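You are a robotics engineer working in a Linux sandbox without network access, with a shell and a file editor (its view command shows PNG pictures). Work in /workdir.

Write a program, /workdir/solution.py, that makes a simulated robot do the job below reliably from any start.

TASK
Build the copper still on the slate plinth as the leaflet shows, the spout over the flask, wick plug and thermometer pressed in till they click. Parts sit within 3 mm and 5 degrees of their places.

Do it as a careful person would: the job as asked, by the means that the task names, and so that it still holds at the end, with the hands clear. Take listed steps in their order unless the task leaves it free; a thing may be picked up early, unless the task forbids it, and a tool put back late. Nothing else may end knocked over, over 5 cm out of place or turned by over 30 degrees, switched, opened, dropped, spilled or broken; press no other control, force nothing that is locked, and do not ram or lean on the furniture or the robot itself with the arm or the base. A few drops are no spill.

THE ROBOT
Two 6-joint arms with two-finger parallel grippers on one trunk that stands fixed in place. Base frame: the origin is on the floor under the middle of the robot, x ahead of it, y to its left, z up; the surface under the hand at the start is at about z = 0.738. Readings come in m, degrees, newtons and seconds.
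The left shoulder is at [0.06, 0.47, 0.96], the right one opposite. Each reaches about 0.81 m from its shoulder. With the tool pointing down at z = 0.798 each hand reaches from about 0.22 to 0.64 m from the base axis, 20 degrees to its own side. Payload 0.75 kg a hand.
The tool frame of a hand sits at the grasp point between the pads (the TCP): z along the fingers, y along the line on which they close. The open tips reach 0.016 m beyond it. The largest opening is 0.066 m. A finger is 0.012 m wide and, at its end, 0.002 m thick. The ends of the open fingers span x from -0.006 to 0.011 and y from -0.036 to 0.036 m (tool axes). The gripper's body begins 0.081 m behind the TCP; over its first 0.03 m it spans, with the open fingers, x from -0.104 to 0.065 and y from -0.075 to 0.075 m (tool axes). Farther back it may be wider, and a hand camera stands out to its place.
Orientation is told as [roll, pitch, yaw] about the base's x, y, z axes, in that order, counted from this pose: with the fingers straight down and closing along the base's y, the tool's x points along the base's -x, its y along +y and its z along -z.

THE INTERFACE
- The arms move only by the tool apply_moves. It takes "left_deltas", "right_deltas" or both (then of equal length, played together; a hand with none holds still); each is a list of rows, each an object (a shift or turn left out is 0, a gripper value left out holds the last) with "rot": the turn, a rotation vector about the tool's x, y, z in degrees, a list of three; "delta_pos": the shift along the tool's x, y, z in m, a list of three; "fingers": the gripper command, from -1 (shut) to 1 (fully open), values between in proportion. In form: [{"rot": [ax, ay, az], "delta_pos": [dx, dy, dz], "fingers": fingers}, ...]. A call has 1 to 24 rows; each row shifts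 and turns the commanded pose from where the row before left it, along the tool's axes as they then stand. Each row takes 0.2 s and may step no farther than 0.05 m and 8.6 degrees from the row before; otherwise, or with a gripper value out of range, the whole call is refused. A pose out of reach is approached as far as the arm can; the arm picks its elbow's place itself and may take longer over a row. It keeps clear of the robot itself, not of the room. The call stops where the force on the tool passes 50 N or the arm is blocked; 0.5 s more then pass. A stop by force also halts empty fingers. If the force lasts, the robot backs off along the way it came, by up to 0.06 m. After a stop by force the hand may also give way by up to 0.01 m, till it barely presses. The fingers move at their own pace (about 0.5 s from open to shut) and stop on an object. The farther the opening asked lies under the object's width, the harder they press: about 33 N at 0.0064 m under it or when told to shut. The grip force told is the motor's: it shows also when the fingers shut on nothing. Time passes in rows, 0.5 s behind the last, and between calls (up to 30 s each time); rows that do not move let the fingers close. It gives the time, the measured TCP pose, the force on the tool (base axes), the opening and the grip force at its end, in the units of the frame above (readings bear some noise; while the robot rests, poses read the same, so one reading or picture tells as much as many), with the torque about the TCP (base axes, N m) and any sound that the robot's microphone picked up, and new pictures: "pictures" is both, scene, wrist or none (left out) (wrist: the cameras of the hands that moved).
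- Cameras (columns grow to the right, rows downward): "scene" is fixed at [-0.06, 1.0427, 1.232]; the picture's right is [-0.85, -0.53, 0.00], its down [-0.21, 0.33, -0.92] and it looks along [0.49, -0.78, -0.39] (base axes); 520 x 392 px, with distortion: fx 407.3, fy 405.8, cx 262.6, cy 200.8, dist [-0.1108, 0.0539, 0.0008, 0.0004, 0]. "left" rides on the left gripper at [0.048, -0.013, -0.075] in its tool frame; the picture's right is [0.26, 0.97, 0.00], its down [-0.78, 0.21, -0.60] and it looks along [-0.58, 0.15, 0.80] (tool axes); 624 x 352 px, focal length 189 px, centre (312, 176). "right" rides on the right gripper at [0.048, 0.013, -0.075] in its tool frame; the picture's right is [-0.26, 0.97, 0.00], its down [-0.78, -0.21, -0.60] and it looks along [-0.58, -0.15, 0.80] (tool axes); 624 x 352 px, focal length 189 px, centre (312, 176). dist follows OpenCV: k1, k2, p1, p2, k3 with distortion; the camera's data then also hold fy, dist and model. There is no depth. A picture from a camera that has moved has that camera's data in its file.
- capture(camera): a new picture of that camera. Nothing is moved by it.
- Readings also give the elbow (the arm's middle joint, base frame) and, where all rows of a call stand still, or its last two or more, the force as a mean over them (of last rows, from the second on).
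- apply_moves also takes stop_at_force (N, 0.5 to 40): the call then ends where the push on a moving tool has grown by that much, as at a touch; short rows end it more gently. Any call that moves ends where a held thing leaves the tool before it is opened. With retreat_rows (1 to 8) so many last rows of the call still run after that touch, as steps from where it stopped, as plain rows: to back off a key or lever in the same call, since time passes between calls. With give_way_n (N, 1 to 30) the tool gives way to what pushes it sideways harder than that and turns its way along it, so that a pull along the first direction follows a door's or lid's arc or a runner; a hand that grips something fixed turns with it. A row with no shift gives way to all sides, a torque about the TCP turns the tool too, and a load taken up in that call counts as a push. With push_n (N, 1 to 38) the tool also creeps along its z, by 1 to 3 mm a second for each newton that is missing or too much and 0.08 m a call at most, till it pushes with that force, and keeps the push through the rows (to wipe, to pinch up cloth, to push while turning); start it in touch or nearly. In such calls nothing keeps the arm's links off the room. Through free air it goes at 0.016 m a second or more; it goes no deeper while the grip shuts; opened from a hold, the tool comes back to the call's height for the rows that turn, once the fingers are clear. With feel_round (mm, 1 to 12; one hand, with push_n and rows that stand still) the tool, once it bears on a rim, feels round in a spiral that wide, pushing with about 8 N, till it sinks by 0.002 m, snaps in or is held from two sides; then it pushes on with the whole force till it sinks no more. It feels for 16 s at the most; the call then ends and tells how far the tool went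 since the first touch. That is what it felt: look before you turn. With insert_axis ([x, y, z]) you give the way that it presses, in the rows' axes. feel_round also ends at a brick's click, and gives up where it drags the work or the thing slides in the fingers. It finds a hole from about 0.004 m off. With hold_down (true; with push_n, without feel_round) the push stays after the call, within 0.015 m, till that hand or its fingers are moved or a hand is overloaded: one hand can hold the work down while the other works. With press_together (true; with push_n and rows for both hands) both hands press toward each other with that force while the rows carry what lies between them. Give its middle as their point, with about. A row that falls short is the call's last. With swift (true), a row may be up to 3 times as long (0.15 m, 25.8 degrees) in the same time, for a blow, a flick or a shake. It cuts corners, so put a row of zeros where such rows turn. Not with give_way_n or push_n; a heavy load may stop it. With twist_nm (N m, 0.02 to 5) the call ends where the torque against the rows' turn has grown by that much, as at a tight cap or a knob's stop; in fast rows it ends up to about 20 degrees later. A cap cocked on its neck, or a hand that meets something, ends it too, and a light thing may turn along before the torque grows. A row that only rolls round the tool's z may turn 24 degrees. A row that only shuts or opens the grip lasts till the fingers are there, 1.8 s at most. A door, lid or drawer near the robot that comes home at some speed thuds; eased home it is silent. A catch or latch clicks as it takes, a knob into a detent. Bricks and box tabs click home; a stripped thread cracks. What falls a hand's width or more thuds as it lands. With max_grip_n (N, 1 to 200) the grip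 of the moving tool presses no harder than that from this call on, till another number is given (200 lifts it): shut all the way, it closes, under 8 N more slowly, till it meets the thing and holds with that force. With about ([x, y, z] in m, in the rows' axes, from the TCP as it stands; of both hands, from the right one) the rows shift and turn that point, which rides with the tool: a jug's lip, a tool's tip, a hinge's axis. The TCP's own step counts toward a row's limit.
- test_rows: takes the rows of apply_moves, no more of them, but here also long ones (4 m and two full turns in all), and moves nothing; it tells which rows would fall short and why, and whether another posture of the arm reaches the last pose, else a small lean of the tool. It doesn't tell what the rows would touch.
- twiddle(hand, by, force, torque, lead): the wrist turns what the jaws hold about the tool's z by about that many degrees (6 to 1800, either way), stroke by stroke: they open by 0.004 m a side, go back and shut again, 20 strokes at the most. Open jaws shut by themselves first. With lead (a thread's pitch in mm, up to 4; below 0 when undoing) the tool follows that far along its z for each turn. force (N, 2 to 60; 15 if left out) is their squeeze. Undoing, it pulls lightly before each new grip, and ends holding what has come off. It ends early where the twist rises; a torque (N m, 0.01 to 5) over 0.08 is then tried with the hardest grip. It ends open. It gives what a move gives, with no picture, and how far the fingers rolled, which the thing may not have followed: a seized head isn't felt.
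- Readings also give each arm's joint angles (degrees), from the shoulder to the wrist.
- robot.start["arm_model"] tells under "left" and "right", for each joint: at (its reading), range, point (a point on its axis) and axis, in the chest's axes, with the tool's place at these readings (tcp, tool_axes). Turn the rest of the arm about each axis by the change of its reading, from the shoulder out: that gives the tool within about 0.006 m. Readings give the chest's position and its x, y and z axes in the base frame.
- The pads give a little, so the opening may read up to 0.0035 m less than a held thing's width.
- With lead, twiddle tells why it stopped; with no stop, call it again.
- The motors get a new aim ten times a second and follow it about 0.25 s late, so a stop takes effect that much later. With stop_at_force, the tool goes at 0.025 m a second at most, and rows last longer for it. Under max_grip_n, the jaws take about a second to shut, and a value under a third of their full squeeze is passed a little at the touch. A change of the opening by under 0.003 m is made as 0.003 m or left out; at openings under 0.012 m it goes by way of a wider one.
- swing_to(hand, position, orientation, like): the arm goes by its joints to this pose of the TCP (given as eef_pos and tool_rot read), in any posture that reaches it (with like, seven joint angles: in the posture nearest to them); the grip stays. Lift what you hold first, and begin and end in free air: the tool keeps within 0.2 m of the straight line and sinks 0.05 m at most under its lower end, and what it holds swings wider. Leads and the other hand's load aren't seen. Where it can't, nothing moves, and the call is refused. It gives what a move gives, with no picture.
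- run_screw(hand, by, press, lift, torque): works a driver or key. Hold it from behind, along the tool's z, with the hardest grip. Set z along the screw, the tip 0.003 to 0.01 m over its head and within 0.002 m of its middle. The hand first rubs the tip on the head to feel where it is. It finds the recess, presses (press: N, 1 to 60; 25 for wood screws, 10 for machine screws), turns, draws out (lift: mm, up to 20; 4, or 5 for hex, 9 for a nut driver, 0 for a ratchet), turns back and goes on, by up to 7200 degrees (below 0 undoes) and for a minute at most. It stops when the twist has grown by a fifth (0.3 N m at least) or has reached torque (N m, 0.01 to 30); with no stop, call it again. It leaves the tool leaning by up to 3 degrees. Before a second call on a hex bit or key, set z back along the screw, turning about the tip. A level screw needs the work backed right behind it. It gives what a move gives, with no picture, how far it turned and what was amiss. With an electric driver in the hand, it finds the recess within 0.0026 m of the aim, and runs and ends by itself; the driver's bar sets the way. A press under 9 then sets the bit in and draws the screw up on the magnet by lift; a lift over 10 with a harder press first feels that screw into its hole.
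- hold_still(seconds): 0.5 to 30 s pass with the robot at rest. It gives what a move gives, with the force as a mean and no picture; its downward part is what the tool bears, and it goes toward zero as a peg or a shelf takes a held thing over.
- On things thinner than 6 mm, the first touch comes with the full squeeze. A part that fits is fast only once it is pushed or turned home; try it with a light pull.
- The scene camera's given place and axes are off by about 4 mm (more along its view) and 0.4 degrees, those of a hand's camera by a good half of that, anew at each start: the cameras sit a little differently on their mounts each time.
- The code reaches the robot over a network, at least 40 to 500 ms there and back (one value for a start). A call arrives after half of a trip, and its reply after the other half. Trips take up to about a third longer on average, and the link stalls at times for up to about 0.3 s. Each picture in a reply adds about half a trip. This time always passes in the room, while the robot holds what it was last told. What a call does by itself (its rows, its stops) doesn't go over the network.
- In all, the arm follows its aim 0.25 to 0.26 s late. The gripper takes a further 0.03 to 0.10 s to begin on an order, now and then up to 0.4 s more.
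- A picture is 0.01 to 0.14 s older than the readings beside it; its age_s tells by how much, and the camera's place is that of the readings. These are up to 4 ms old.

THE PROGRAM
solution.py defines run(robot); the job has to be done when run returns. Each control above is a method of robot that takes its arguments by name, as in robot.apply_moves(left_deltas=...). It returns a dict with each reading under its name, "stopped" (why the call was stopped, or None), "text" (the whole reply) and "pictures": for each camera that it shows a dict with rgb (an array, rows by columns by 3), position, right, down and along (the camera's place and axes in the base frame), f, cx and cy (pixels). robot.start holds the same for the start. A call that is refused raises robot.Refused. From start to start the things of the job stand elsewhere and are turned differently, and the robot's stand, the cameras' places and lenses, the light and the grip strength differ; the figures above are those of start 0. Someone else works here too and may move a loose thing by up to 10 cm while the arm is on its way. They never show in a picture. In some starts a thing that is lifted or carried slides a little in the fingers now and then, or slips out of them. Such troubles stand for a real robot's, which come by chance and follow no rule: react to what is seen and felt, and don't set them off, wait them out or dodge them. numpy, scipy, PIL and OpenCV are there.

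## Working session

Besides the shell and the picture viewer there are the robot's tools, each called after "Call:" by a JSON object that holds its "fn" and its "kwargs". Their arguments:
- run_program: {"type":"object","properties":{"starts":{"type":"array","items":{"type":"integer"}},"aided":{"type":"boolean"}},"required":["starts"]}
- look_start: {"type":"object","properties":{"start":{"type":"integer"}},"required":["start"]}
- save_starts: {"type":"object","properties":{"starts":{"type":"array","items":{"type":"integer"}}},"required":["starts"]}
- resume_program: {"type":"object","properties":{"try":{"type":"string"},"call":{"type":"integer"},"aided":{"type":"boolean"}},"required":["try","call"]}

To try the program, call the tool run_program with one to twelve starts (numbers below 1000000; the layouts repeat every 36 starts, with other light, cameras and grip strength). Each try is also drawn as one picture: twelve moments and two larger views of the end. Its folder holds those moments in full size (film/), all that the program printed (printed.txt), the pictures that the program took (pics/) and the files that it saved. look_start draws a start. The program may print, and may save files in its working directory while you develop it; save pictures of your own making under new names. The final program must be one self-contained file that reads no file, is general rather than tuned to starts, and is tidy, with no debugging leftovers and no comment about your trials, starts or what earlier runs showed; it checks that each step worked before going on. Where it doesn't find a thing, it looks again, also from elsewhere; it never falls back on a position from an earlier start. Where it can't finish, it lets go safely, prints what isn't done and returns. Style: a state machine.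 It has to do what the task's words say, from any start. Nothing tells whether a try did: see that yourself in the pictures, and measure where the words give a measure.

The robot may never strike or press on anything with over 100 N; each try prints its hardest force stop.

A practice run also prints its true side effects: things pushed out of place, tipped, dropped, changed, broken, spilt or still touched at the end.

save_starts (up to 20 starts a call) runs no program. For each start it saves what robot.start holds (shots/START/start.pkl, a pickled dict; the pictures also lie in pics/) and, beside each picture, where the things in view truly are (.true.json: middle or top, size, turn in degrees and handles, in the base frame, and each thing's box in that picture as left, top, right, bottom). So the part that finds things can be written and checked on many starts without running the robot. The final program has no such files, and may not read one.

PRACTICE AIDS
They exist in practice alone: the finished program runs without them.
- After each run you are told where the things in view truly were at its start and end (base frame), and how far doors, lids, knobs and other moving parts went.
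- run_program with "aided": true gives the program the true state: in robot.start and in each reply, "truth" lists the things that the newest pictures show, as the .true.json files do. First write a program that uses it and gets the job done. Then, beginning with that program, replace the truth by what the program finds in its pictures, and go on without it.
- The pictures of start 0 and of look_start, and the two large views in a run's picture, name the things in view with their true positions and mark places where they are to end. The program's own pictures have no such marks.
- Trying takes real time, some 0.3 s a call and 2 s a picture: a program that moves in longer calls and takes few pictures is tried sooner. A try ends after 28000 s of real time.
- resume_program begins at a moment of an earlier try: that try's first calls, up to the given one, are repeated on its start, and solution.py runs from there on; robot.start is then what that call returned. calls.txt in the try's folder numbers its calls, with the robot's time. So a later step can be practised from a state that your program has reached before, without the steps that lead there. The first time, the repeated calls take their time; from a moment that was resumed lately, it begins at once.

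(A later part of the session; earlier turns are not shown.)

```bash
cd /workdir && ls && wc -l src/*.py && cat build.py && cat src/a_geom.py src/b_solids.py src/c_parts.py
```

```text
ba.py
ba0.py
ba0_005_start4.pkl
ba0_007_start7.pkl
ba0_010_start30.pkl
ba1.py
ba1_cams.pkl
build.py
dev.py
ed.py
em.py
em2.py
exp
j2.py
jl.py
lab.py
lay.py
low.py
lst.py
mont.py
o1.txt
o2.txt
old
ov.py
par.json
pics
plot_layouts.py
runs
s1.py
sf.py
shots
show.py
shp.py
solution.py
src
start0
t1.py
t10.py
t11.py
t12.py
t13.py
t14.py
t2.py
t3.py
t4.py
t5.py
t6.py
t7.py
t8.py
t9.py
v
   87 src/a_geom.py
  194 src/b_solids.py
   87 src/c_parts.py
  147 src/d_view.py
   83 src/e_fit.py
  266 src/f_arm.py
  222 src/g_world.py
  276 src/h_plan.py
  253 src/j_job.py
 1615 total
import sys,glob
src=''.join(open(f).read() for f in sorted(glob.glob('/workdir/src/[a-z]_*.py')))
if sys.argv[1]!='final':
    src+=open('/workdir/exp/truth.py').read()+open('/workdir/exp/devrun.py').read().replace('#DEVOPTS','\n'.join(sys.argv[2:]))
open('/workdir/solution.py','w').write(src)
import math
from dataclasses import dataclass

import cv2
import numpy as np
from scipy.interpolate import CubicSpline
from scipy.sparse.csgraph import dijkstra
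from scipy.spatial import cKDTree
from scipy.spatial.distance import cdist
from scipy.spatial.transform import Rotation

MM = 1e-3
UP = np.array([0.0, 0.0, 1.0])


# ---------------------------------------------------------------- poses (4 x 4 matrices)

def unit(v):
    v = np.asarray(v, float)
    return v / np.maximum(np.linalg.norm(v, axis=-1, keepdims=True), 1e-12)


def wrap(degrees):
    return (degrees + 180.0) % 360.0 - 180.0


def pose(position=(0, 0, 0), rotation=None):
    T = np.eye(4)
    T[:3, 3] = position
    if rotation is not None:
        T[:3, :3] = rotation
    return T


def rot(axis, degrees):
    """Turn about the x, y or z axis (0, 1, 2); degrees may be an array."""
    a = np.radians(degrees)
    i, j = (axis + 1) % 3, (axis + 2) % 3
    R = np.zeros(np.shape(a) + (3, 3))
    R[..., axis, axis] = 1.0
    R[..., i, i] = R[..., j, j] = np.cos(a)
    R[..., j, i] = np.sin(a)
    R[..., i, j] = -np.sin(a)
    return R


def turn(rotvec):
    return cv2.Rodrigues(np.asarray(rotvec, float))[0]


def rotvec(R):
    return Rotation.from_matrix(R[:3, :3]).as_rotvec()


def turn_between(a, b):
    """The least turn that takes direction a to direction b."""
    axis = np.cross(a, b)
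    angle = math.atan2(np.linalg.norm(axis), np.dot(a, b))
    if np.linalg.norm(axis) < 1e-9:
        axis = np.cross(a, [0.6, 0.8, 0.0])
    return turn(unit(axis) * angle)


def angle_between(a, b):
    return math.degrees(math.atan2(np.linalg.norm(np.cross(a, b)), np.dot(a, b)))


def heading(v):
    return math.degrees(math.atan2(v[1], v[0]))


def inv(T):
    return pose(-T[:3, :3].T @ T[:3, 3], T[:3, :3].T)


def apply(T, points):
    return np.asarray(points) @ T[:3, :3].T + T[:3, 3]


def shifted(T, offset):
    return pose(T[:3, 3] + offset, T[:3, :3])


def nudged(T, step, pivot):
    """T shifted by step[:3] and turned by the rotation vector step[3:] about pivot."""
    R = turn(step[3:])
    return pose(pivot + step[:3] + R @ (T[:3, 3] - pivot), R @ T[:3, :3])


# ---------------------------------------------------------------- solids

def curve(*points, pieces=4):
    """A smooth run of profile points through the given ones."""
    points = np.array(points, float)
    s = np.r_[0, np.cumsum(np.linalg.norm(np.diff(points, axis=0), axis=1))]
    return CubicSpline(s, points)(np.linspace(0, s[-1], pieces * (len(points) - 1) + 1)).tolist()


def box_distance(points, low, high):
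    out = np.maximum(low - points, points - high)
    return np.linalg.norm(np.maximum(out, 0), axis=-1) + np.minimum(out.max(-1), 0)


class Lathe:
    """A solid of revolution. The profile (radius, height in mm) runs up its outside."""

    def __init__(self, stuff, profile, frame=None, rims=True, limbs=True):
        self.stuff, self.frame = stuff, np.eye(4) if frame is None else frame
        p = np.array(profile, float) * MM
        self.start, self.run = p[:-1], np.diff(p, axis=0)
        normal = unit(self.run[:, ::-1] * [1, -1])
        closed = np.allclose(p[0], p[-1])
        before = np.vstack([normal[-1 if closed else 0], normal])
        after = np.vstack([normal, normal[0 if closed else -1]])
        sharp = (before * after).sum(1) < math.cos(math.radians(28))
        mean = unit(before + after)
        points, normals = [], []
        for i, run in enumerate(self.run):
            count = max(1, int(np.linalg.norm(run) / (0.7 * MM)))
            s = (np.arange(count)[:, None] + 0.5) / count
            a, b = (normal[i] if sharp[k] else mean[k] for k in (i, i + 1))
            if np.linalg.norm(run) > 6 * MM:
                a = b = normal[i]
            points.append(p[i] + s * run)
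            normals.append(unit(a + s * (b - a)))
        self.skin, self.skin_normal = np.vstack(points), np.vstack(normals)
        self.limbs = limbs
        creases = [np.zeros((0, 9))]
        for i in np.flatnonzero(sharp[:len(p) - closed]) if rims else ():
            a = np.linspace(0, 2 * np.pi, max(24, int(p[i, 0] * 4.5 / MM)), endpoint=False)
            c, s, o = np.cos(a), np.sin(a), np.ones_like(a)
            creases.append(np.c_[p[i, 0] * c, p[i, 0] * s, p[i, 1] * o, -s, c, 0 * o,
                                 mean[i, 0] * c, mean[i, 0] * s, mean[i, 1] * o])
        self.creases = np.vstack(creases)

    def limb(self, eye):
        """Points where the smooth surface turns away from the eye, with their normals."""
        (r, z), (nr, nz) = self.skin.T, self.skin_normal.T
        with np.errstate(all="ignore"):
            c = (r - nz * (eye[2] - z) / nr) / math.hypot(eye[0], eye[1])
        k = np.flatnonzero((np.abs(c) < 1) & (nr > 0) & self.limbs)
        a = math.atan2(eye[1], eye[0]) + np.r_[np.arccos(c[k]), -np.arccos(c[k])]
        k = np.r_[k, k]
        return (np.c_[r[k] * np.cos(a), r[k] * np.sin(a), z[k]],
                np.c_[nr[k] * np.cos(a), nr[k] * np.sin(a), nz[k]])

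    def hit(self, eye, rays):
        """How far along each ray the solid is met (inf where it is missed)."""
        dz = np.where(np.abs(rays[:, 2:]) < 1e-5, 1e-5, rays[:, 2:])
        t0, t1 = (self.start[:, 1] - eye[2]) / dz, self.run[:, 1] / dz
        dd, od = (rays[:, :2] ** 2).sum(1, keepdims=True), rays[:, :2] @ eye[:2, None]
        r0, dr = self.start[:, 0], self.run[:, 0]
        a = dd * t1 * t1 - dr * dr
        b = t1 * (dd * t0 + od) - r0 * dr
        c = t0 * (dd * t0 + 2 * od) + eye[:2] @ eye[:2] - r0 * r0
        best = np.full(len(rays), np.inf)
        with np.errstate(all="ignore"):
            root = np.sqrt(b * b - a * c)
            for s in ((-b - root) / a, (-b + root) / a):
                t = t0 + s * t1
                best = np.minimum(best, np.where((s >= 0) & (s <= 1) & (t > 0), t, np.inf).min(1))
        return best

    def distance(self, points):
        """Distance from the surface, below zero inside."""
        r = np.hypot(points[:, :1], points[:, 1:2]) - self.start[:, 0]
        z = points[:, 2:] - self.start[:, 1]
        dr, dz = self.run.T
        s = np.clip((r * dr + z * dz) / (dr * dr + dz * dz), 0, 1)
        crossed = ((z > 0) != (z > dz)) & ((r * dz - z * dr) * dz < 0)
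        return np.hypot(r - s * dr, z - s * dz).min(1) * np.where(crossed.sum(1) % 2, -1, 1)

    def cloud(self, spacing):
        """Points spread over the surface, with their normals."""
        out = []
        stride = max(1, int(spacing / (0.7 * MM)))
        for (r, z), (nr, nz) in zip(self.skin[::stride], self.skin_normal[::stride]):
            a = np.linspace(0, 2 * np.pi, max(4, int(2 * np.pi * r / spacing)), endpoint=False) + z * 500
            out.append(np.c_[r * np.cos(a), r * np.sin(a), z + 0 * a, nr * np.cos(a), nr * np.sin(a), nz + 0 * a])
        return np.vstack(out)


class Block:
    """A box between two corners (mm)."""

    def __init__(self, stuff, low, high, frame=None, edges=(0, 1, 2)):
        self.stuff, self.frame = stuff, np.eye(4) if frame is None else frame
        self.low, self.high = np.array(low, float) * MM, np.array(high, float) * MM
        creases = [np.zeros((0, 9))]
        for k in edges:
            i, j = (k + 1) % 3, (k + 2) % 3
            count = max(2, int((self.high[k] - self.low[k]) / (1.5 * MM)))
            for si in (-1, 1):
                for sj in (-1, 1):
                    e = np.zeros((count, 9))
                    e[:, k] = np.linspace(self.low[k], self.high[k], count + 2)[1:-1]
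                    e[:, i] = (self.high if si > 0 else self.low)[i]
                    e[:, j] = (self.high if sj > 0 else self.low)[j]
                    e[:, 3 + k], e[:, 6 + i], e[:, 6 + j] = 1, si * 0.707, sj * 0.707
                    creases.append(e)
        self.creases = np.vstack(creases)

    def limb(self, eye):
        return np.zeros((0, 3)), np.zeros((0, 3))

    def hit(self, eye, rays):
        with np.errstate(all="ignore"):
            a, b = (self.low - eye) / rays, (self.high - eye) / rays
        near, far = np.minimum(a, b).max(1), np.maximum(a, b).min(1)
        return np.where((near <= far) & (near > 0), near, np.inf)

    def distance(self, points):
        return box_distance(points, self.low, self.high)

    def cloud(self, spacing):
        out = []
        for k in range(3):
            for side, sign in ((self.low, -1), (self.high, 1)):
                axes = [np.linspace(a, b, max(1, int((b - a) / spacing)) + 2)[1:-1]
                        for a, b in zip(self.low, self.high)]
                axes[k] = side[k:k + 1]
                p = np.stack(np.meshgrid(*axes), -1).reshape(-1, 3)
                out.append(np.c_[p, np.tile(sign * np.eye(3)[k], (len(p), 1))])
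        return np.vstack(out)


def rod(stuff, radius, a, b, rims=False):
    """A cylinder between two points (mm)."""
    a, b = np.array(a, float), np.array(b, float)
    length = np.linalg.norm(b - a)
    return Lathe(stuff, [(0, 0), (radius, 0), (radius, length), (0, length)],
                 pose(a * MM, turn_between(UP, b - a)), rims)


class Shape:
    """A rigid thing made of several solids, with its foot at z = 0."""

    def __init__(self, *solids, spacing=3):
        self.solids = solids
        clouds = [s.cloud(spacing * MM) for s in solids]
        self.points = np.vstack([apply(s.frame, c[:, :3]) for s, c in zip(solids, clouds)])
        self.normals = np.vstack([c[:, 3:] @ s.frame[:3, :3].T for s, c in zip(solids, clouds)])
        self.stuff = np.concatenate([np.full(len(c), s.stuff) for s, c in zip(solids, clouds)])
        self.low, self.high = self.points.min(0) - 0.5 * MM, self.points.max(0) + 0.5 * MM
        self.middle = (self.low + self.high) / 2
        self.radius = np.linalg.norm(self.points - self.middle, axis=1).max() + 3 * MM
        self.back = [inv(s.frame) for s in solids]
        self.creases = np.vstack([np.hstack([apply(s.frame, s.creases[:, :3]),
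                                             s.creases[:, 3:6] @ s.frame[:3, :3].T,
                                             s.creases[:, 6:] @ s.frame[:3, :3].T]) for s in solids])

    def outline(self, eye):
        """Edge points, normals of the planes through eye and edge, and outward directions."""
        p, tangent, out = self.creases[:, :3], self.creases[:, 3:6], self.creases[:, 6:]
        across = unit(np.cross(tangent, p - eye))
        across *= np.where((across * out).sum(1, keepdims=True) < 0, -1, 1)
        rows = [np.hstack([p, across, out])]
        for solid, back in zip(self.solids, self.back):
            p, n = solid.limb(apply(back, eye))
            n = n @ back[:3, :3]
            rows.append(np.hstack([apply(solid.frame, p), n, n]))
        rows = np.vstack(rows)
        return rows[:, :3], rows[:, 3:6], rows[:, 6:]

    def hit(self, eye, rays):
        """How far along each unit ray the thing is met (inf where it is missed)."""
        to = self.middle - eye
        near = np.flatnonzero(to @ to - (rays @ to) ** 2 < self.radius ** 2)
        depth = np.full(len(rays), np.inf)
        if len(near):
            depth[near] = np.min([s.hit(apply(back, eye), rays[near] @ back[:3, :3].T)
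                                  for s, back in zip(self.solids, self.back)], axis=0)
        return depth

    def distance(self, points, beyond):
        """Distance from the surface; where it is beyond the given values, a lower bound."""
        d = box_distance(points, self.low, self.high)
        near = d < beyond
        if near.any():
            d[near] = np.min([s.distance(apply(back, points[near])) for s, back in zip(self.solids, self.back)], axis=0)
        return d


# ---------------------------------------------------------------- the kit (sizes in mm)

COPPER, BRASS, IRON, WOOD, SLATE, GLASS, WHITE, STEEL, BOARD = range(9)
SLAB, BURNER_RING, PILLAR_RING, FLASK_RING, PIPE_SPAN = 20.0, -85.2, 35.2, 108.2, 120.0


def at(x=0.0, y=0.0, z=0.0, rotation=None):
    return pose(np.array([x, y, z]) * MM, rotation)


def hoop(stuff, inner, outer, low, high, frame=None, **edges):
    return Lathe(stuff, [(inner, low), (outer, low), (outer, high), (inner, high), (inner, low)], frame, **edges)


SHAPES = {
    "plinth": Shape(Block(SLATE, (-150, -59.8, 0.5), (150, 59.8, SLAB)),
                    *[hoop(BRASS, r, r + 3, SLAB, 25.7, at(x))
                      for x, r in ((BURNER_RING, 22.5), (PILLAR_RING, 25.3), (FLASK_RING, 22.3))]),
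    "holder": Shape(Block(BOARD, (-100, -50, 0), (100, 50, 6)),
                    *[hoop(BOARD, r - 5, r, 6, top, at(x, y))
                      for x, y, r, top in ((-60, 25, 10, 66), (60, 25, 10, 19.5), (-45, -28, 11, 17.3), (35, -28, 8.8, 21.7))]),
    "leaflet": Shape(Block(WHITE, (-210, 0, 0), (210, 0.4, 310), at(0, -96, 0, rot(0, -31))), spacing=12),
    "burner": Shape(Lathe(BRASS, [(0, 0), (20.2, 0), (21, 17.6), (18.3, 22.7), (9.5, 24.2), (9.5, 28), (7.2, 28),
                                  (5.8, 26.8), (5.8, 16), (0, 16)])),
    "flask": Shape(Lathe(GLASS, [(0, 0), *curve((20.3, 0), (21.1, 7), (20.8, 15), (16.2, 29), (11.8, 43), (11.3, 52),
                                               (12.4, 62)), (0, 62)])),
    "pillar": Shape(Lathe(WOOD, [(0, 0), (24.1, 0), (24.1, 8.4), (13.6, 20), (13.6, 61.5), (26, 70.2), (26, 82),
                                 (21.2, 82), (21.2, 73.8), (0, 73.8)])),
    "wick": Shape(Lathe(BRASS, [(0, 0), (4.9, 0), (5.8, 1.5), (5.8, 8.2), (9.5, 8.2), (9.5, 17.6), (0, 17.6)]),
                  Lathe(WHITE, [(0, 17.6), (3, 17.6), (3, 26), (0, 26)]), spacing=1.5),
    "stove": Shape(hoop(IRON, 27.6, 29.5, 0, 9.8), hoop(IRON, 27.5, 30, 44.8, 58),
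                   hoop(IRON, 27.7, 29.4, 9.8, 44.8, rims=False, limbs=False)),
    "boiler": Shape(Lathe(COPPER, [(0, 0), (24.1, 0), (24.1, 4.7),
                                   *curve((30.2, 4.7), (39.9, 19), (42, 33.5), (36.6, 50), (26.2, 60.4), pieces=3),
                                   (26.2, 80), (24.7, 80), (24.7, 60), (19.4, 60), (19.4, 10), (0, 10)])),
    "sieve": Shape(Lathe(BRASS, [(0, 0), (22.5, 0), (22.5, 2.7), (2.8, 2.7), (2.8, 22.8), (6.1, 22.8), (6.1, 35),
                                 (0, 35)]), spacing=2),
    "column": Shape(Lathe(COPPER, [(20.3, 0), (22.7, 0), (22.7, 9.6), (26, 9.6), (26, 50), (24.2, 50), (24.2, 11.2),
                                   (20.3, 11.2), (20.3, 0)])),
    "dome": Shape(Lathe(COPPER, [(0, 0), (23.2, 0), (23.2, 8.2),
                                 *curve((25.4, 8.2), (30, 22.4), (25.4, 36), (13, 45), (9.2, 50.8), pieces=3),
                                 (9.2, 64), (5, 64), (5, 50), (0, 50)])),
    "cooler": Shape(Lathe(COPPER, [(0, 0), (19, 0), (19, 9), (29.6, 9), (29.6, 79.9), (30.5, 81.4), (30.5, 83),
                                   (27.9, 83), (27.9, 12.8), (0, 12.8)]),
                    rod(BRASS, 2.5, (29.6, 0, 20.6), (70.3, 0, 17.9)), rod(BRASS, 2.5, (70.3, 0, 17.9), (72.4, 0, 6.3))),
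    "coil": Shape(hoop(COPPER, 21.5, 25.6, 0, 60.1),
                  Lathe(BRASS, [(0, 77.6), (9.1, 77.6), (9.1, 94), (5.5, 94), (5.5, 80), (0, 80)])),
    "pipe": Shape(Lathe(BRASS, [(0, 42), (4, 42), (4, 54), (9, 54), (9, 82), (3.9, 82), (3.9, 68), (0, 68)]),
                  rod(BRASS, 6.3, (8, 0, 62.2), (16.8, 0, 62.2)), rod(COPPER, 5.8, (16.8, 0, 62.2), (49.7, 0, 66.1)),
                  rod(COPPER, 5.8, (49.7, 0, 66.1), (106.8, 0, 50.4)), rod(COPPER, 5.8, (106.8, 0, 50.4), (118.4, 0, 20.2)),
                  Lathe(BRASS, [(0, 0), (4, 0), (4, 11.5), (7.1, 11.5), (7.1, 20.2), (0, 20.2)], at(PIPE_SPAN))),
    "thermometer": Shape(Lathe(STEEL, [(0, 0), (3.4, 0), (3.4, 13.9), (16, 13.9), (16, 27), (0, 27)]), spacing=2),
}


@dataclass
class Step:
    """One step of the leaflet: where a part goes and how it is held."""
    name: str
    base: str               # the part that it sits on
    seat: np.ndarray        # its pose on that part
    depth: float            # how far it goes down into its seat
    over: float             # how far it goes down past other parts before that
    width: float            # its width where it is gripped
    band: float             # the height at which it is gripped
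    reach: float            # how far the finger tips go past that place
    keyed: bool = False     # its turn about the upright matters
    clicks: bool = False


STEPS = [
    Step("burner", "plinth", at(BURNER_RING, 0, SLAB), 7, 0, 42, 15, 4),
    Step("flask", "plinth", at(FLASK_RING, 0, SLAB), 7, 0, 23, 54, 9),
    Step("pillar", "plinth", at(PILLAR_RING, 0, SLAB), 7, 0, 52, 76, 12),
    Step("wick", "burner", at(z=20), 8, 0, 19, 13.5, 4, clicks=True),
    Step("stove", "plinth", at(BURNER_RING, 0, SLAB), 7, 39, 60, 51, 12),
    Step("boiler", "stove", at(z=52), 6, 0, 52, 71, 8),
    Step("sieve", "boiler", at(z=60), 20, 0, 12, 29, 8),
    Step("column", "boiler", at(z=70.4), 9.6, 15, 52, 38, 14),
    Step("dome", "column", at(z=41.8), 8, 0, 18, 58, 6),
    Step("cooler", "pillar", at(z=74), 8, 0, 60, 66, 14, keyed=True),
    Step("coil", "cooler", at(z=12.8), 70, 0, 18, 86, 8),
    Step("pipe", "dome", at(z=10), 12, 0, 18, 76, 6, keyed=True),
    Step("thermometer", "pipe", at(z=68.1), 14, 0, 32, 20.5, 9, clicks=True),
]
```

```bash
cd /workdir && cat src/d_view.py src/e_fit.py
```

```text
# ---------------------------------------------------------------- pictures

def sample(image, u, v):
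    return cv2.remap(image, u.astype(np.float32), v.astype(np.float32), cv2.INTER_LINEAR,
                     borderMode=cv2.BORDER_REPLICATE)


class View:
    """A hand camera's picture, with the camera's pose and the maps that models are matched with."""

    def __init__(self, picture, camera, hands=()):
        self.rgb, self.camera = picture["rgb"], camera
        self.f, self.centre = picture["f"] * 1.003, np.array([picture["cx"], picture["cy"]]) - 0.5
        self.size = np.array(self.rgb.shape[1::-1])
        blind = np.zeros(self.rgb.shape[:2], np.uint8)
        for piece in hands:
            local = apply(inv(camera), piece)
            if local[:, 2].mean() > 0.012:
                cv2.fillConvexPoly(blind, cv2.convexHull(np.round(self.pixels(local)).astype(np.int32)), 1)
        self.clear = np.minimum(cv2.distanceTransform(1 - blind, cv2.DIST_L2, 3), 99)
        smooth = cv2.GaussianBlur(self.rgb.astype(np.float32), (0, 0), 0.7)
        self.smooth = smooth
        grey = smooth.mean(2)
        level = cv2.GaussianBlur(grey, (0, 0), 2.0) + 14.0
        r, g, b = cv2.split(smooth)
        soft = cv2.GaussianBlur(smooth, (0, 0), 1.5) + 14.0
        slopes = []
        for dx, dy in ((1, 0), (0, 1)):
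            d = cv2.Sobel(smooth, cv2.CV_32F, dx, dy, scale=1 / 8)
            rel = d / soft
            slopes.append(cv2.merge([0.7 * d.mean(2) / level, 1.3 * (rel[..., 0] - rel[..., 1]),
                                     0.7 * (rel[..., 2] - rel[..., 1])]))
        self.gx, self.gy = slopes
        xx, yy, xy = (self.gx ** 2).sum(2), (self.gy ** 2).sum(2), (self.gx * self.gy).sum(2)
        power = xx + yy
        self.grain = max(0.006, 1.6 * math.sqrt(np.percentile(power[self.clear > 4], 40)))
        scale = 1.6 * cv2.GaussianBlur(power, (0, 0), 1.6) + (2 * self.grain) ** 2
        self.ridges = cv2.merge([(xx - yy) / scale, 2 * xy / scale]) * (self.clear > 3)[..., None]
        self._blurred = {}

    def pixels(self, points):
        """Picture coordinates of points given in the camera's frame."""
        return points[..., :2] / np.maximum(points[..., 2:], 0.004) * self.f + self.centre

    def rays(self, uv):
        """Unit rays through pixels, in the base frame."""
        return unit(np.c_[(uv - self.centre) / self.f, np.ones(len(uv))]) @ self.camera[:3, :3].T

    def look_up(self, image, uv, outside=0):
        """Nearest-pixel values of a map at picture coordinates."""
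        ij = np.round(uv).astype(np.int32)
        inside = ((ij >= 0) & (ij < self.size)).all(-1)
        values = image[ij[..., 1] * inside, ij[..., 0] * inside]
        values[~inside] = outside
        return values

    def blurred(self, sigma):
        if sigma not in self._blurred:
            self._blurred[sigma] = cv2.GaussianBlur(self.ridges, (0, 0), sigma) * math.hypot(1, sigma / 1.2)
        return self._blurred[sigma]


@dataclass
class Body:
    """A thing with a pose in the base frame."""
    name: str
    shape: Shape
    T: np.ndarray

    def at(self, T):
        return Body(self.name, self.shape, T)

    @property
    def middle(self):
        return apply(self.T, self.shape.middle)

    def hit(self, eye, rays):
        return self.shape.hit(apply(inv(self.T), eye), rays @ self.T[:3, :3])


def hidden(eye, points, bodies):
    """Which points lie behind any of the bodies."""
    reach = np.linalg.norm(points - eye, axis=1)
    rays = (points - eye) / reach[:, None]
    out = np.zeros(len(points), bool)
    for body in bodies:
        out |= body.hit(eye, rays) < reach - 0.8 * MM
    return out


class Edges:
    """The edges of a body that a view should show."""

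    def __init__(self, view, body, others=(), cell=2.5):
        eye, back = view.camera[:3, 3], inv(view.camera)
        points, across, out = body.shape.outline(apply(inv(body.T), eye))
        points, across, out = apply(body.T, points), across @ body.T[:3, :3].T, out @ body.T[:3, :3].T
        local = apply(back, points)
        uv = view.pixels(local)
        inside = (local[:, 2] > 0.015) & ((uv > 2) & (uv < view.size - 3)).all(1)
        k = np.flatnonzero(inside & (view.look_up(view.clear, uv) > 4))
        flat = (across @ view.camera[:3, :3])[:, :2]
        key = np.c_[uv[k] // cell, (local[k, 2] // 0.01), flat[k, 0] > 0] @ [1, 1e3, 1e6, 1e9]
        k = k[np.unique(key, return_index=True)[1]]
        k = k[~hidden(eye, points[k] + 0.35 * MM * out[k], [body, *others])]
        self.points, self.across, self.uv, self.normal = points[k], across[k], uv[k], unit(flat[k])
        self.gain = view.f / (local[k, 2] * np.maximum(np.linalg.norm(flat[k], axis=1), 0.1))

    def __len__(self):
        return len(self.points)

    def doubled(self):
        n = self.normal
        return np.c_[n[:, 0] ** 2 - n[:, 1] ** 2, 2 * n[:, 0] * n[:, 1]]

    def strength(self, view, reach):
        """The picture's edge strength along each normal, in half pixels out to reach."""
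        steps = np.arange(-reach, reach + 0.1, 0.5)
        n = self.normal
        u, v = (self.uv[:, k:k + 1] + n[:, k:k + 1] * steps for k in (0, 1))
        nx, ny = n[:, :1, None], n[:, 1:, None]
        gx = sum(sample(view.gx, u - s * n[:, 1:], v + s * n[:, :1]) for s in (-1, 0, 1)) / 3
        gy = sum(sample(view.gy, u - s * n[:, 1:], v + s * n[:, :1]) for s in (-1, 0, 1)) / 3
        along, aside = ((gx * nx + gy * ny) ** 2).sum(2), ((gy * nx - gx * ny) ** 2).sum(2)
        return steps, np.sqrt(np.maximum(along - 2 * aside, 0)) * (sample(view.clear, u, v) > 2.5)

    def peaks(self, view, reach):
        """Offsets and weights of the strength's peaks along each normal."""
        steps, e = self.strength(view, reach)
        a, b, c = e[:, :-2], e[:, 1:-1], e[:, 2:]
        peak = (b > a) & (b >= c)
        offset = steps[1:-1] + 0.25 * (c - a) / np.maximum(2 * b - a - c, 1e-9) * peak
        weight = peak * b * b / (b * b + (2 * view.grain) ** 2) * (b / (e.max(1, keepdims=True) + 1e-9)) ** 0.5
        best = np.argsort(-weight, axis=1)[:, :4]
        return np.take_along_axis(offset, best, 1), np.take_along_axis(weight, best, 1)

    def support(self, view):
        """How well each edge point is borne out by the picture, 0 to 1."""
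        if not len(self):
            return np.zeros(0)
        offset, weight = self.peaks(view, 3)
        return (weight * np.exp(-0.5 * (offset / 0.8) ** 2)).max(1)

    def jacobian(self, pivot):
        return self.gain[:, None] * np.c_[self.across, np.cross(self.points - pivot, self.across)]


# ---------------------------------------------------------------- fitting models to pictures

RANDOM = np.random.default_rng(0)


def scatter(shift, lean, height=None, spin=None, axis=UP):
    """Covariance of a pose: shift across and height along the axis (mm), lean and spin (degrees)."""
    along = np.outer(axis, axis)
    across = np.eye(3) - along
    S = np.zeros((6, 6))
    S[:3, :3] = (across * shift ** 2 + along * (shift if height is None else height) ** 2) * MM ** 2
    S[3:, 3:] = (across * lean ** 2 + along * (lean if spin is None else spin) ** 2) * math.radians(1) ** 2
    return S


def scan(view, edges, steps, pivot, blur):
    """Scores many small rigid steps (rows of six) by the edge ridges under the moved edge points."""
    stride = 1 + len(edges) // 200
    points, doubled = edges.points[::stride], edges.doubled()[::stride].astype(np.float32)
    back = inv(view.camera)
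    R = back[:3, :3] @ Rotation.from_rotvec(steps[:, 3:]).as_matrix()
    local = (points - pivot) @ R.transpose(0, 2, 1) + apply(back, pivot + steps[:, :3])[:, None]
    uv = view.pixels(local.astype(np.float32))
    ridges = sample(view.blurred(blur), uv[..., 0], uv[..., 1])
    inside = ((uv > 0) & (uv < view.size - 1)).all(-1)
    return ((ridges * doubled).sum(2) * inside).mean(1)


def search(view, edges, S, pivot, spread):
    """The step that suits the picture best, among those that the covariance S allows."""
    root = np.linalg.cholesky(S).T
    z = RANDOM.normal(size=(int(min(4000, 250 * spread)), 6)) * 1.2
    blurs = [b for b in (5, 3, 2) if b < 0.7 * spread] + [1.2, 1.2]
    for blur in blurs:
        best = z[np.argsort(0.003 * (z * z).sum(1) - scan(view, edges, z @ root, pivot, blur))[:24]]
        z = np.repeat(best, 16, axis=0)
        z += RANDOM.normal(size=z.shape) * RANDOM.random((len(z), 1)) * min(0.7, 1.5 * blur / spread)
    return best[0] @ root


@dataclass
class Match:
    """A body fitted to a picture."""
    body: Body
    step: np.ndarray
    covariance: np.ndarray
    support: float
    count: int
    surprise: float

    @property
    def merit(self):
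        return self.support - 0.006 * max(self.surprise - 6, 0)


def fit(view, body, S, others=(), edges=None):
    """Moves the body, within the covariance S, till its edges lie on the picture's. None if it is out of sight."""
    pivot, prior, step = body.middle, np.linalg.inv(S), np.zeros(6)
    edges = edges or Edges(view, body, others)
    if len(edges) < 15:
        return None
    J = edges.jacobian(pivot)
    spread = math.sqrt(np.mean(((J @ S) * J).sum(1)))
    if spread > 1.3:
        step = search(view, edges, S, pivot, spread)
    for reach in (4, 3, 2.5):
        if step.any():
            edges = Edges(view, body.at(nudged(body.T, step, pivot)), others)
        if len(edges) < 15:
            return None
        J, d = edges.jacobian(pivot + step[:3]), np.zeros(6)
        offsets, weights = edges.peaks(view, reach)
        for sigma in np.geomspace(0.55 * reach, 0.22 * reach, 6):
            w = weights * np.exp(-0.5 * ((offsets - (J @ d)[:, None]) / sigma) ** 2)
            agree = w.max(1)
            w /= (w.sum(1, keepdims=True) + 0.15) * 3.0 * max(sigma, 0.7) ** 2
            H = J.T @ (J * w.sum(1)[:, None]) + prior
            d = np.linalg.solve(H, J.T @ (w * offsets).sum(1) - prior @ step)
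        step = np.r_[step[:3] + d[:3], rotvec(turn(d[3:]) @ turn(step[3:]))]
    return Match(body.at(nudged(body.T, step, pivot)), step, np.linalg.inv(H), agree.mean(), len(edges),
                 step @ prior @ step)
```

```bash
cd /workdir && cat src/f_arm.py
```

```text
# ---------------------------------------------------------------- the arms

SHOULDER = {"left": np.array([0.06, 0.47, 0.96]), "right": np.array([0.06, -0.47, 0.96])}
UPPER_ARM, FOREARM, HAND = np.array([0.06, 0.0, 0.3]), 0.3, 0.1998
Q_LOW = np.array([-125.0, -70.0, 20.0, -167.0, -97.0, -167.0])
Q_HIGH = np.array([125.0, 66.0, 168.0, 167.0, 118.0, 167.0])
REST = np.array([0.0, -45.0, 125.0, 0.0, 70.0, 0.0])
STIFFNESS = np.array([4.0, 6.0, 5.0, 1.3, 1.5, 1.0])        # N m per degree
WIDEST = 0.066
STATES = 2 * 15 + 6 * (len(SHAPES) + 3)

# One finger in the tool frame, with y counted outward from its pad.
FINGER_TIP = np.array([(-1, 0, 16), (8.2, 0, 16), (-1, 3, 16), (8.2, 3.5, 16)]) * MM
FINGER_HEEL = np.array([(-25.4, 6.5, -53), (18.9, 5, -34.5), (-25.4, 25, -53), (18.9, 23.7, -34.5)]) * MM
FINGER_ROOT = np.array([(x, y, z) for y in (6, 26) for x, z in
                        ((19, -34), (25.8, -44), (25.5, -53), (18.3, -75), (-18.3, -75), (-24, -53))]) * MM
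FINGER_POINTS = np.vstack([FINGER_TIP + s * (FINGER_HEEL - FINGER_TIP) for s in (0, .08, .18, .3, .45, .7, 1)]
                          + [FINGER_ROOT])
# Balls (x, y, z, radius) that fill the right hand's body; the left hand is its mirror image.
HAND_BALLS = np.array([(-80, 0, -115, 33), (-45, 0, -105, 22), (54, 14, -84, 14), (35, 14, -85, 8),
                       *[(0, y, -97, 30) for y in (-44, -15, 15, 44)],
                       (0, 0, -135, 36), (0, 0, -170, 34), (0, 0, -200, 36)]) * MM


def both_fingers(points, opening):
    return [(points + [0, opening / 2, 0]) * [1, side, 1] for side in (1, -1)]


def links(q):
    """Elbow, wrist and tool pose as seen from the shoulder, and the joints' axes (q in degrees, any leading shape)."""
    waist = rot(2, q[..., 0])
    fore = waist @ rot(1, q[..., 1] + q[..., 2])
    rolled = fore @ rot(2, q[..., 3])
    R = rolled @ rot(1, q[..., 4]) @ rot(2, q[..., 5])
    elbow = waist @ rot(1, q[..., 1]) @ UPPER_ARM
    wrist = elbow + FOREARM * fore[..., 2]
    T = np.zeros(q.shape[:-1] + (4, 4))
    T[..., :3, :3], T[..., :3, 3], T[..., 3, 3] = R, wrist + HAND * R[..., 2], 1.0
    axes = np.stack([waist[..., 2], waist[..., 1], waist[..., 1], fore[..., 2], rolled[..., 1], R[..., 2]], -2)
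    return elbow, wrist, T, axes


def forward(shoulder, q):
    T = links(q)[2]
    T[..., :3, 3] += shoulder
    return T


def joint_jacobian(shoulder, q, point):
    """Shift of a point on the tool and turn of the tool, per degree of each joint."""
    elbow, wrist, _, axes = links(q)
    levers = point - shoulder - np.array([0 * elbow] * 2 + [elbow] + [wrist] * 3)
    return np.vstack([np.cross(axes, levers).T, axes.T]) * math.radians(1)


def inverse(shoulder, T):
    """Joint angles for tool poses, for both ways of the wrist (axis -2); nan where out of reach."""
    R = T[..., :3, :3]
    w = T[..., :3, 3] - HAND * R[..., 2] - shoulder
    d, upper = np.linalg.norm(w, axis=-1), np.linalg.norm(UPPER_ARM)
    waist = np.degrees(np.arctan2(w[..., 1], w[..., 0]))
    lean = np.arctan2(np.hypot(w[..., 0], w[..., 1]), w[..., 2])
    with np.errstate(invalid="ignore"):
        lift = lean - np.arccos((upper ** 2 + d * d - FOREARM ** 2) / (2 * upper * d))
        fore = np.degrees(lean + np.arccos((FOREARM ** 2 + d * d - upper ** 2) / (2 * FOREARM * d)))
    lift = np.degrees(lift - math.atan2(UPPER_ARM[0], UPPER_ARM[2]))
    M = np.swapaxes(rot(2, waist) @ rot(1, fore), -1, -2) @ R
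    first = np.degrees(np.arctan2(M[..., 1, 2], M[..., 0, 2]))
    bend = np.degrees(np.arccos(np.clip(M[..., 2, 2], -1, 1)))
    last = np.degrees(np.arctan2(M[..., 2, 1], -M[..., 2, 0]))
    return np.stack([np.stack([waist, lift, fore - lift, wrap(first + flip), side * bend, wrap(last + flip)], -1)
                     for side, flip in ((1, 0), (-1, 180))], -2)


class Trouble(Exception):
    """A step did not work."""


class Arm:
    """One arm. Its joints truly stand some degrees off their readings; they are soft and stick,
    so the command has to lead them. Angles and poses given to it are true ones."""

    def __init__(self, robot, hand, index):
        self.robot, self.hand, self.index = robot, hand, slice(index, index + 15)
        self.errors = np.zeros(15)      # joint offsets, their part that goes with the posture, the shoulder's shift
        self.lead = np.array([[0.2, 0.0, 0.6, 0.4, 0.4, 0.4], [-0.2, -1.5, -0.6, -0.4, -0.4, -0.4]])
        self.way = np.zeros(6)
        self.balls = HAND_BALLS * [1, -1 if hand == "left" else 1, 1, 1]
        self.read(robot.start)
        self.aim = self.came_from = self.settled_at = self.q
        self.camera = self.load = None

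    # What the arm's readings and estimated errors give.

    def read(self, reply):
        """Takes in the readings; the joint angles are sharpened by the finer reading of the TCP."""
        hand, side = self.hand, -1 if self.hand == "left" else 1
        self.opening = reply[hand + "_grip_width"]
        self.wrench = np.r_[reply[hand + "_ft_force"], reply[hand + "_moment"]]
        q = np.array(reply[hand + "_joint angles"])[[0, 1, 3, 4, 5, 6]] * [side, 1, 1, side, 1, side]
        R = Rotation.from_euler("xyz", reply[hand + "_tool_rot"], degrees=True).as_matrix() * [-1, 1, -1]
        T = forward(SHOULDER[hand], q)
        weight = np.repeat([1 / (0.05 * MM), 1 / math.radians(0.05)], 3)
        J = joint_jacobian(SHOULDER[hand], q, T[:3, 3]) * weight[:, None]
        miss = np.r_[reply[hand + "_eef_pos"] - T[:3, 3], rotvec(R @ T[:3, :3].T)] * weight
        self.q = q + np.linalg.solve(J.T @ J + np.eye(6) / 0.05 ** 2, J.T @ miss)
        self.correct(0.0)

    def correct(self, change):
        self.errors += change
        self.bias = self.errors[:6] + self.errors[6:12]
        self.shoulder = SHOULDER[self.hand] + self.errors[12:]
        self.angles = self.q + self.bias
        self.T = forward(self.shoulder, self.angles)

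    def jacobian(self, pivot):
        J, joints = np.zeros((6, STATES)), joint_jacobian(self.shoulder, self.angles, pivot)
        J[:, self.index] = np.hstack([joints, joints, np.eye(6, 3)])
        return J

    def solve(self, T):
        """Joint angles for tool poses, for both ways of the wrist; nan where they are out of range."""
        q = inverse(self.shoulder, T)
        return np.where(((q - self.bias > Q_LOW) & (q - self.bias < Q_HIGH)).all(-1, keepdims=True), q, np.nan)

    def solve_near(self, T, near):
        """Joint angles for tool poses with the wrist bent the way it is in near."""
        return self.solve(T)[..., int(near[4] < 0), :]

    def body_balls(self, q):
        """Middles and radii of the balls that fill the hand and the arm."""
        elbow, wrist, T, _ = links(q)
        hand = self.balls[:, :3] @ np.swapaxes(T[..., :3, :3], -1, -2) + T[..., None, :3, 3]
        s = np.linspace(0, 0.86, 7)[:, None]
        arm = [elbow[..., None, :] + s * (wrist - elbow)[..., None, :], (0.4 + 0.6 * s[::2]) * elbow[..., None, :]]
        return np.concatenate([hand] + arm, -2) + self.shoulder, np.r_[self.balls[:, 3], np.full(11, 0.04)]

    def fingers(self):
        """The convex pieces of both fingers, in the base frame."""
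        return [apply(self.T, finger) for piece in (np.vstack([FINGER_TIP, FINGER_HEEL]), FINGER_ROOT)
                for finger in both_fingers(piece, self.opening)]

    # Moving.

    def send(self, rows, **options):
        reply = self.robot.apply_moves(**{self.hand + "_deltas": rows}, **options)
        self.read(reply)
        return reply

    def command(self, aims, pace=1.0):
        """Sends the commanded joint angles through the aims; gives the text of the replies."""
        rows, q0, text = [], self.aim, ""
        for q1 in aims:
            rough = links(np.linspace(q0, q1, 12))[2]
            length = np.linalg.norm(np.diff(rough[:, :3, 3], axis=0), axis=1).max() * 11
            angle = max(np.linalg.norm(rotvec(a[:3, :3].T @ b[:3, :3])) for a, b in zip(rough, rough[1:])) * 11
            count = math.ceil(max(length / 0.045, math.degrees(angle) / 8, np.abs(q1 - q0).max() / 9, 1e-3) / pace)
            qs = np.linspace(q0, q1, count + 1)
            poses = links(qs)[2]
            for q, a, b in zip(qs[1:], poses, poses[1:]):
                step = inv(a) @ b
                rows.append((q, {"delta_pos": step[:3, 3].tolist(), "rot": np.degrees(rotvec(step)).tolist()}))
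            q0 = q1
        for i in range(0, len(rows), 24):
            batch = rows[i:i + 24]
            reply = self.send([row for _, row in batch])
            self.aim = batch[-1][0]
            text += reply["text"]
            if reply["stopped"] or "out of reach" in reply["text"]:
                self.swing(self.angles)
                raise Trouble(f"the {self.hand} arm fell short ({reply['stopped'] or 'out of reach'})")
        return text

    def swing(self, angles):
        """Goes to the angles by the robot's own joint move, which also passes a straight wrist."""
        q, side = angles - self.bias, -1 if self.hand == "left" else 1
        T = forward(SHOULDER[self.hand], q)
        turned = Rotation.from_matrix(T[:3, :3] * [-1, 1, -1]).as_euler("xyz", degrees=True)
        like = np.insert(q * [side, 1, 1, side, 1, side], 2, 0.0)
        try:
            self.read(self.robot.swing_to(hand=self.hand, position=T[:3, 3].tolist(), orientation=turned.tolist(),
                                          like=like.tolist()))
        except self.robot.Refused as refusal:
            raise Trouble(f"the {self.hand} arm could not swing ({refusal})")
        self.aim, self.way = q, np.zeros(6)

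    def follow(self, path, pace=1.0, learn=True):
        """Moves the joints through the path of angles, each command leading its joint by what it needs."""
        aims, aim, way = [], self.aim, self.way.copy()
        q = self.came_from = self.q
        for target in np.array(path) - self.bias:
            moving = np.abs(target - q) > 0.02
            turning = moving & (np.sign(target - q) != way)
            way = np.where(moving, np.sign(target - q), way)
            lead = np.where(way > 0, *self.lead)
            if turning.any():
                aims.append(np.where(turning, q + lead, aim))
            aim, q = np.where(moving, target + lead, aim), np.where(moving, target, q)
            aims.append(aim)
        self.command(aims, pace)
        self.way = way
        if learn:
            self.learn()

    def learn(self):
        """Notes by how much the joints trail their command after a move through free air."""
        lead = self.aim - self.q
        for j in np.flatnonzero(self.way):
            k = int(self.way[j] < 0)
            if abs(self.q[j] - self.came_from[j]) > 0.06 or (lead[j] - self.lead[k, j]) * self.way[j] > 0:
                self.lead[k, j] = np.clip(lead[j], -3.5, 3.5)

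    def travel(self, route):
        for q in route:
            if q[4] * self.angles[4] > 0 and min(abs(q[4]), abs(self.angles[4])) > 10:
                self.follow([q])
            else:
                for piece in np.linspace(self.angles, q, 2 + int(np.abs(q - self.angles).max() / 60))[1:]:
                    self.swing(piece)

    def line(self, goal, pace=0.5, learn=True):
        """Takes the tool straight to a pose nearby."""
        start, tcp = self.T, self.T[:3, 3]
        step = np.r_[goal[:3, 3] - tcp, rotvec(goal[:3, :3] @ start[:3, :3].T)]
        shares = np.linspace(0, 1, 2 + int(np.linalg.norm(step[:3]) / 0.012))[1:]
        path = self.solve_near(np.array([nudged(start, s * step, tcp) for s in shares]), self.angles)
        if not (np.abs(np.diff(np.vstack([self.angles, path]), axis=0)) < 40).all():
            raise Trouble(f"the {self.hand} arm has no straight way")
        self.follow(path, pace, learn)

    def miss(self, goal, point):
        """The step that would take the tool to the goal, told at a point that rides with the tool."""
        carried = goal @ inv(self.T)
        return np.r_[apply(carried, point) - point, rotvec(carried)]

    def settle(self, goal, point, across, upright=1.5, lean=0.8):
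        """Corrects the pose by the fewest joints that do it, till a point (in the tool frame) is in its place.

        The tolerances are in mm and degrees. Gives how far the point is still off across."""
        weight = 1 / np.array([across * MM] * 2 + [upright * MM] + [math.radians(lean)] * 3)
        for attempt in range(9):
            miss = self.miss(goal, apply(self.T, point)) * weight
            off = max(math.hypot(*miss[:2]), abs(miss[2]), np.linalg.norm(miss[3:]))
            if off < 1 + 0.12 * attempt:
                break
            J = joint_jacobian(self.shoulder, self.angles, apply(self.T, point)) * weight[:, None]
            choices = []
            for mask in range(1, 64):
                A = J * [mask >> j & 1 for j in range(6)]
                dq = np.linalg.solve(A.T @ A + np.eye(6) * 0.05, A.T @ miss)
                choices.append((np.sum((miss - A @ dq) ** 2) + np.sum(A * A) * 0.08 ** 2 + 0.05 * dq @ dq, mask, dq))
            self.follow([self.angles + min(choices)[2]])
        return np.linalg.norm(self.miss(goal, apply(self.T, point))[:2])

    def push(self, force, point, anchor):
        """Presses down harder by so many newtons at a point, and steers the tool back over the anchor pose."""
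        J = joint_jacobian(self.shoulder, self.angles, point)
        miss = self.miss(anchor, point) * [1, 1, 0, 1, 1, 1]
        weighted = J * np.repeat([1, 0.15], 3)[:, None]
        back = np.linalg.solve(weighted.T @ weighted + 2e-7 * np.eye(6), weighted.T @ (miss * np.repeat([1, 0.15], 3)))
        return self.command([self.aim - force * J[2] / math.radians(1) / STIFFNESS + 0.7 * back], pace=0.4)

    def grip(self, opening):
        self.send([{"fingers": float(np.clip(2 * opening / WIDEST - 1, -1, 1))}])
```

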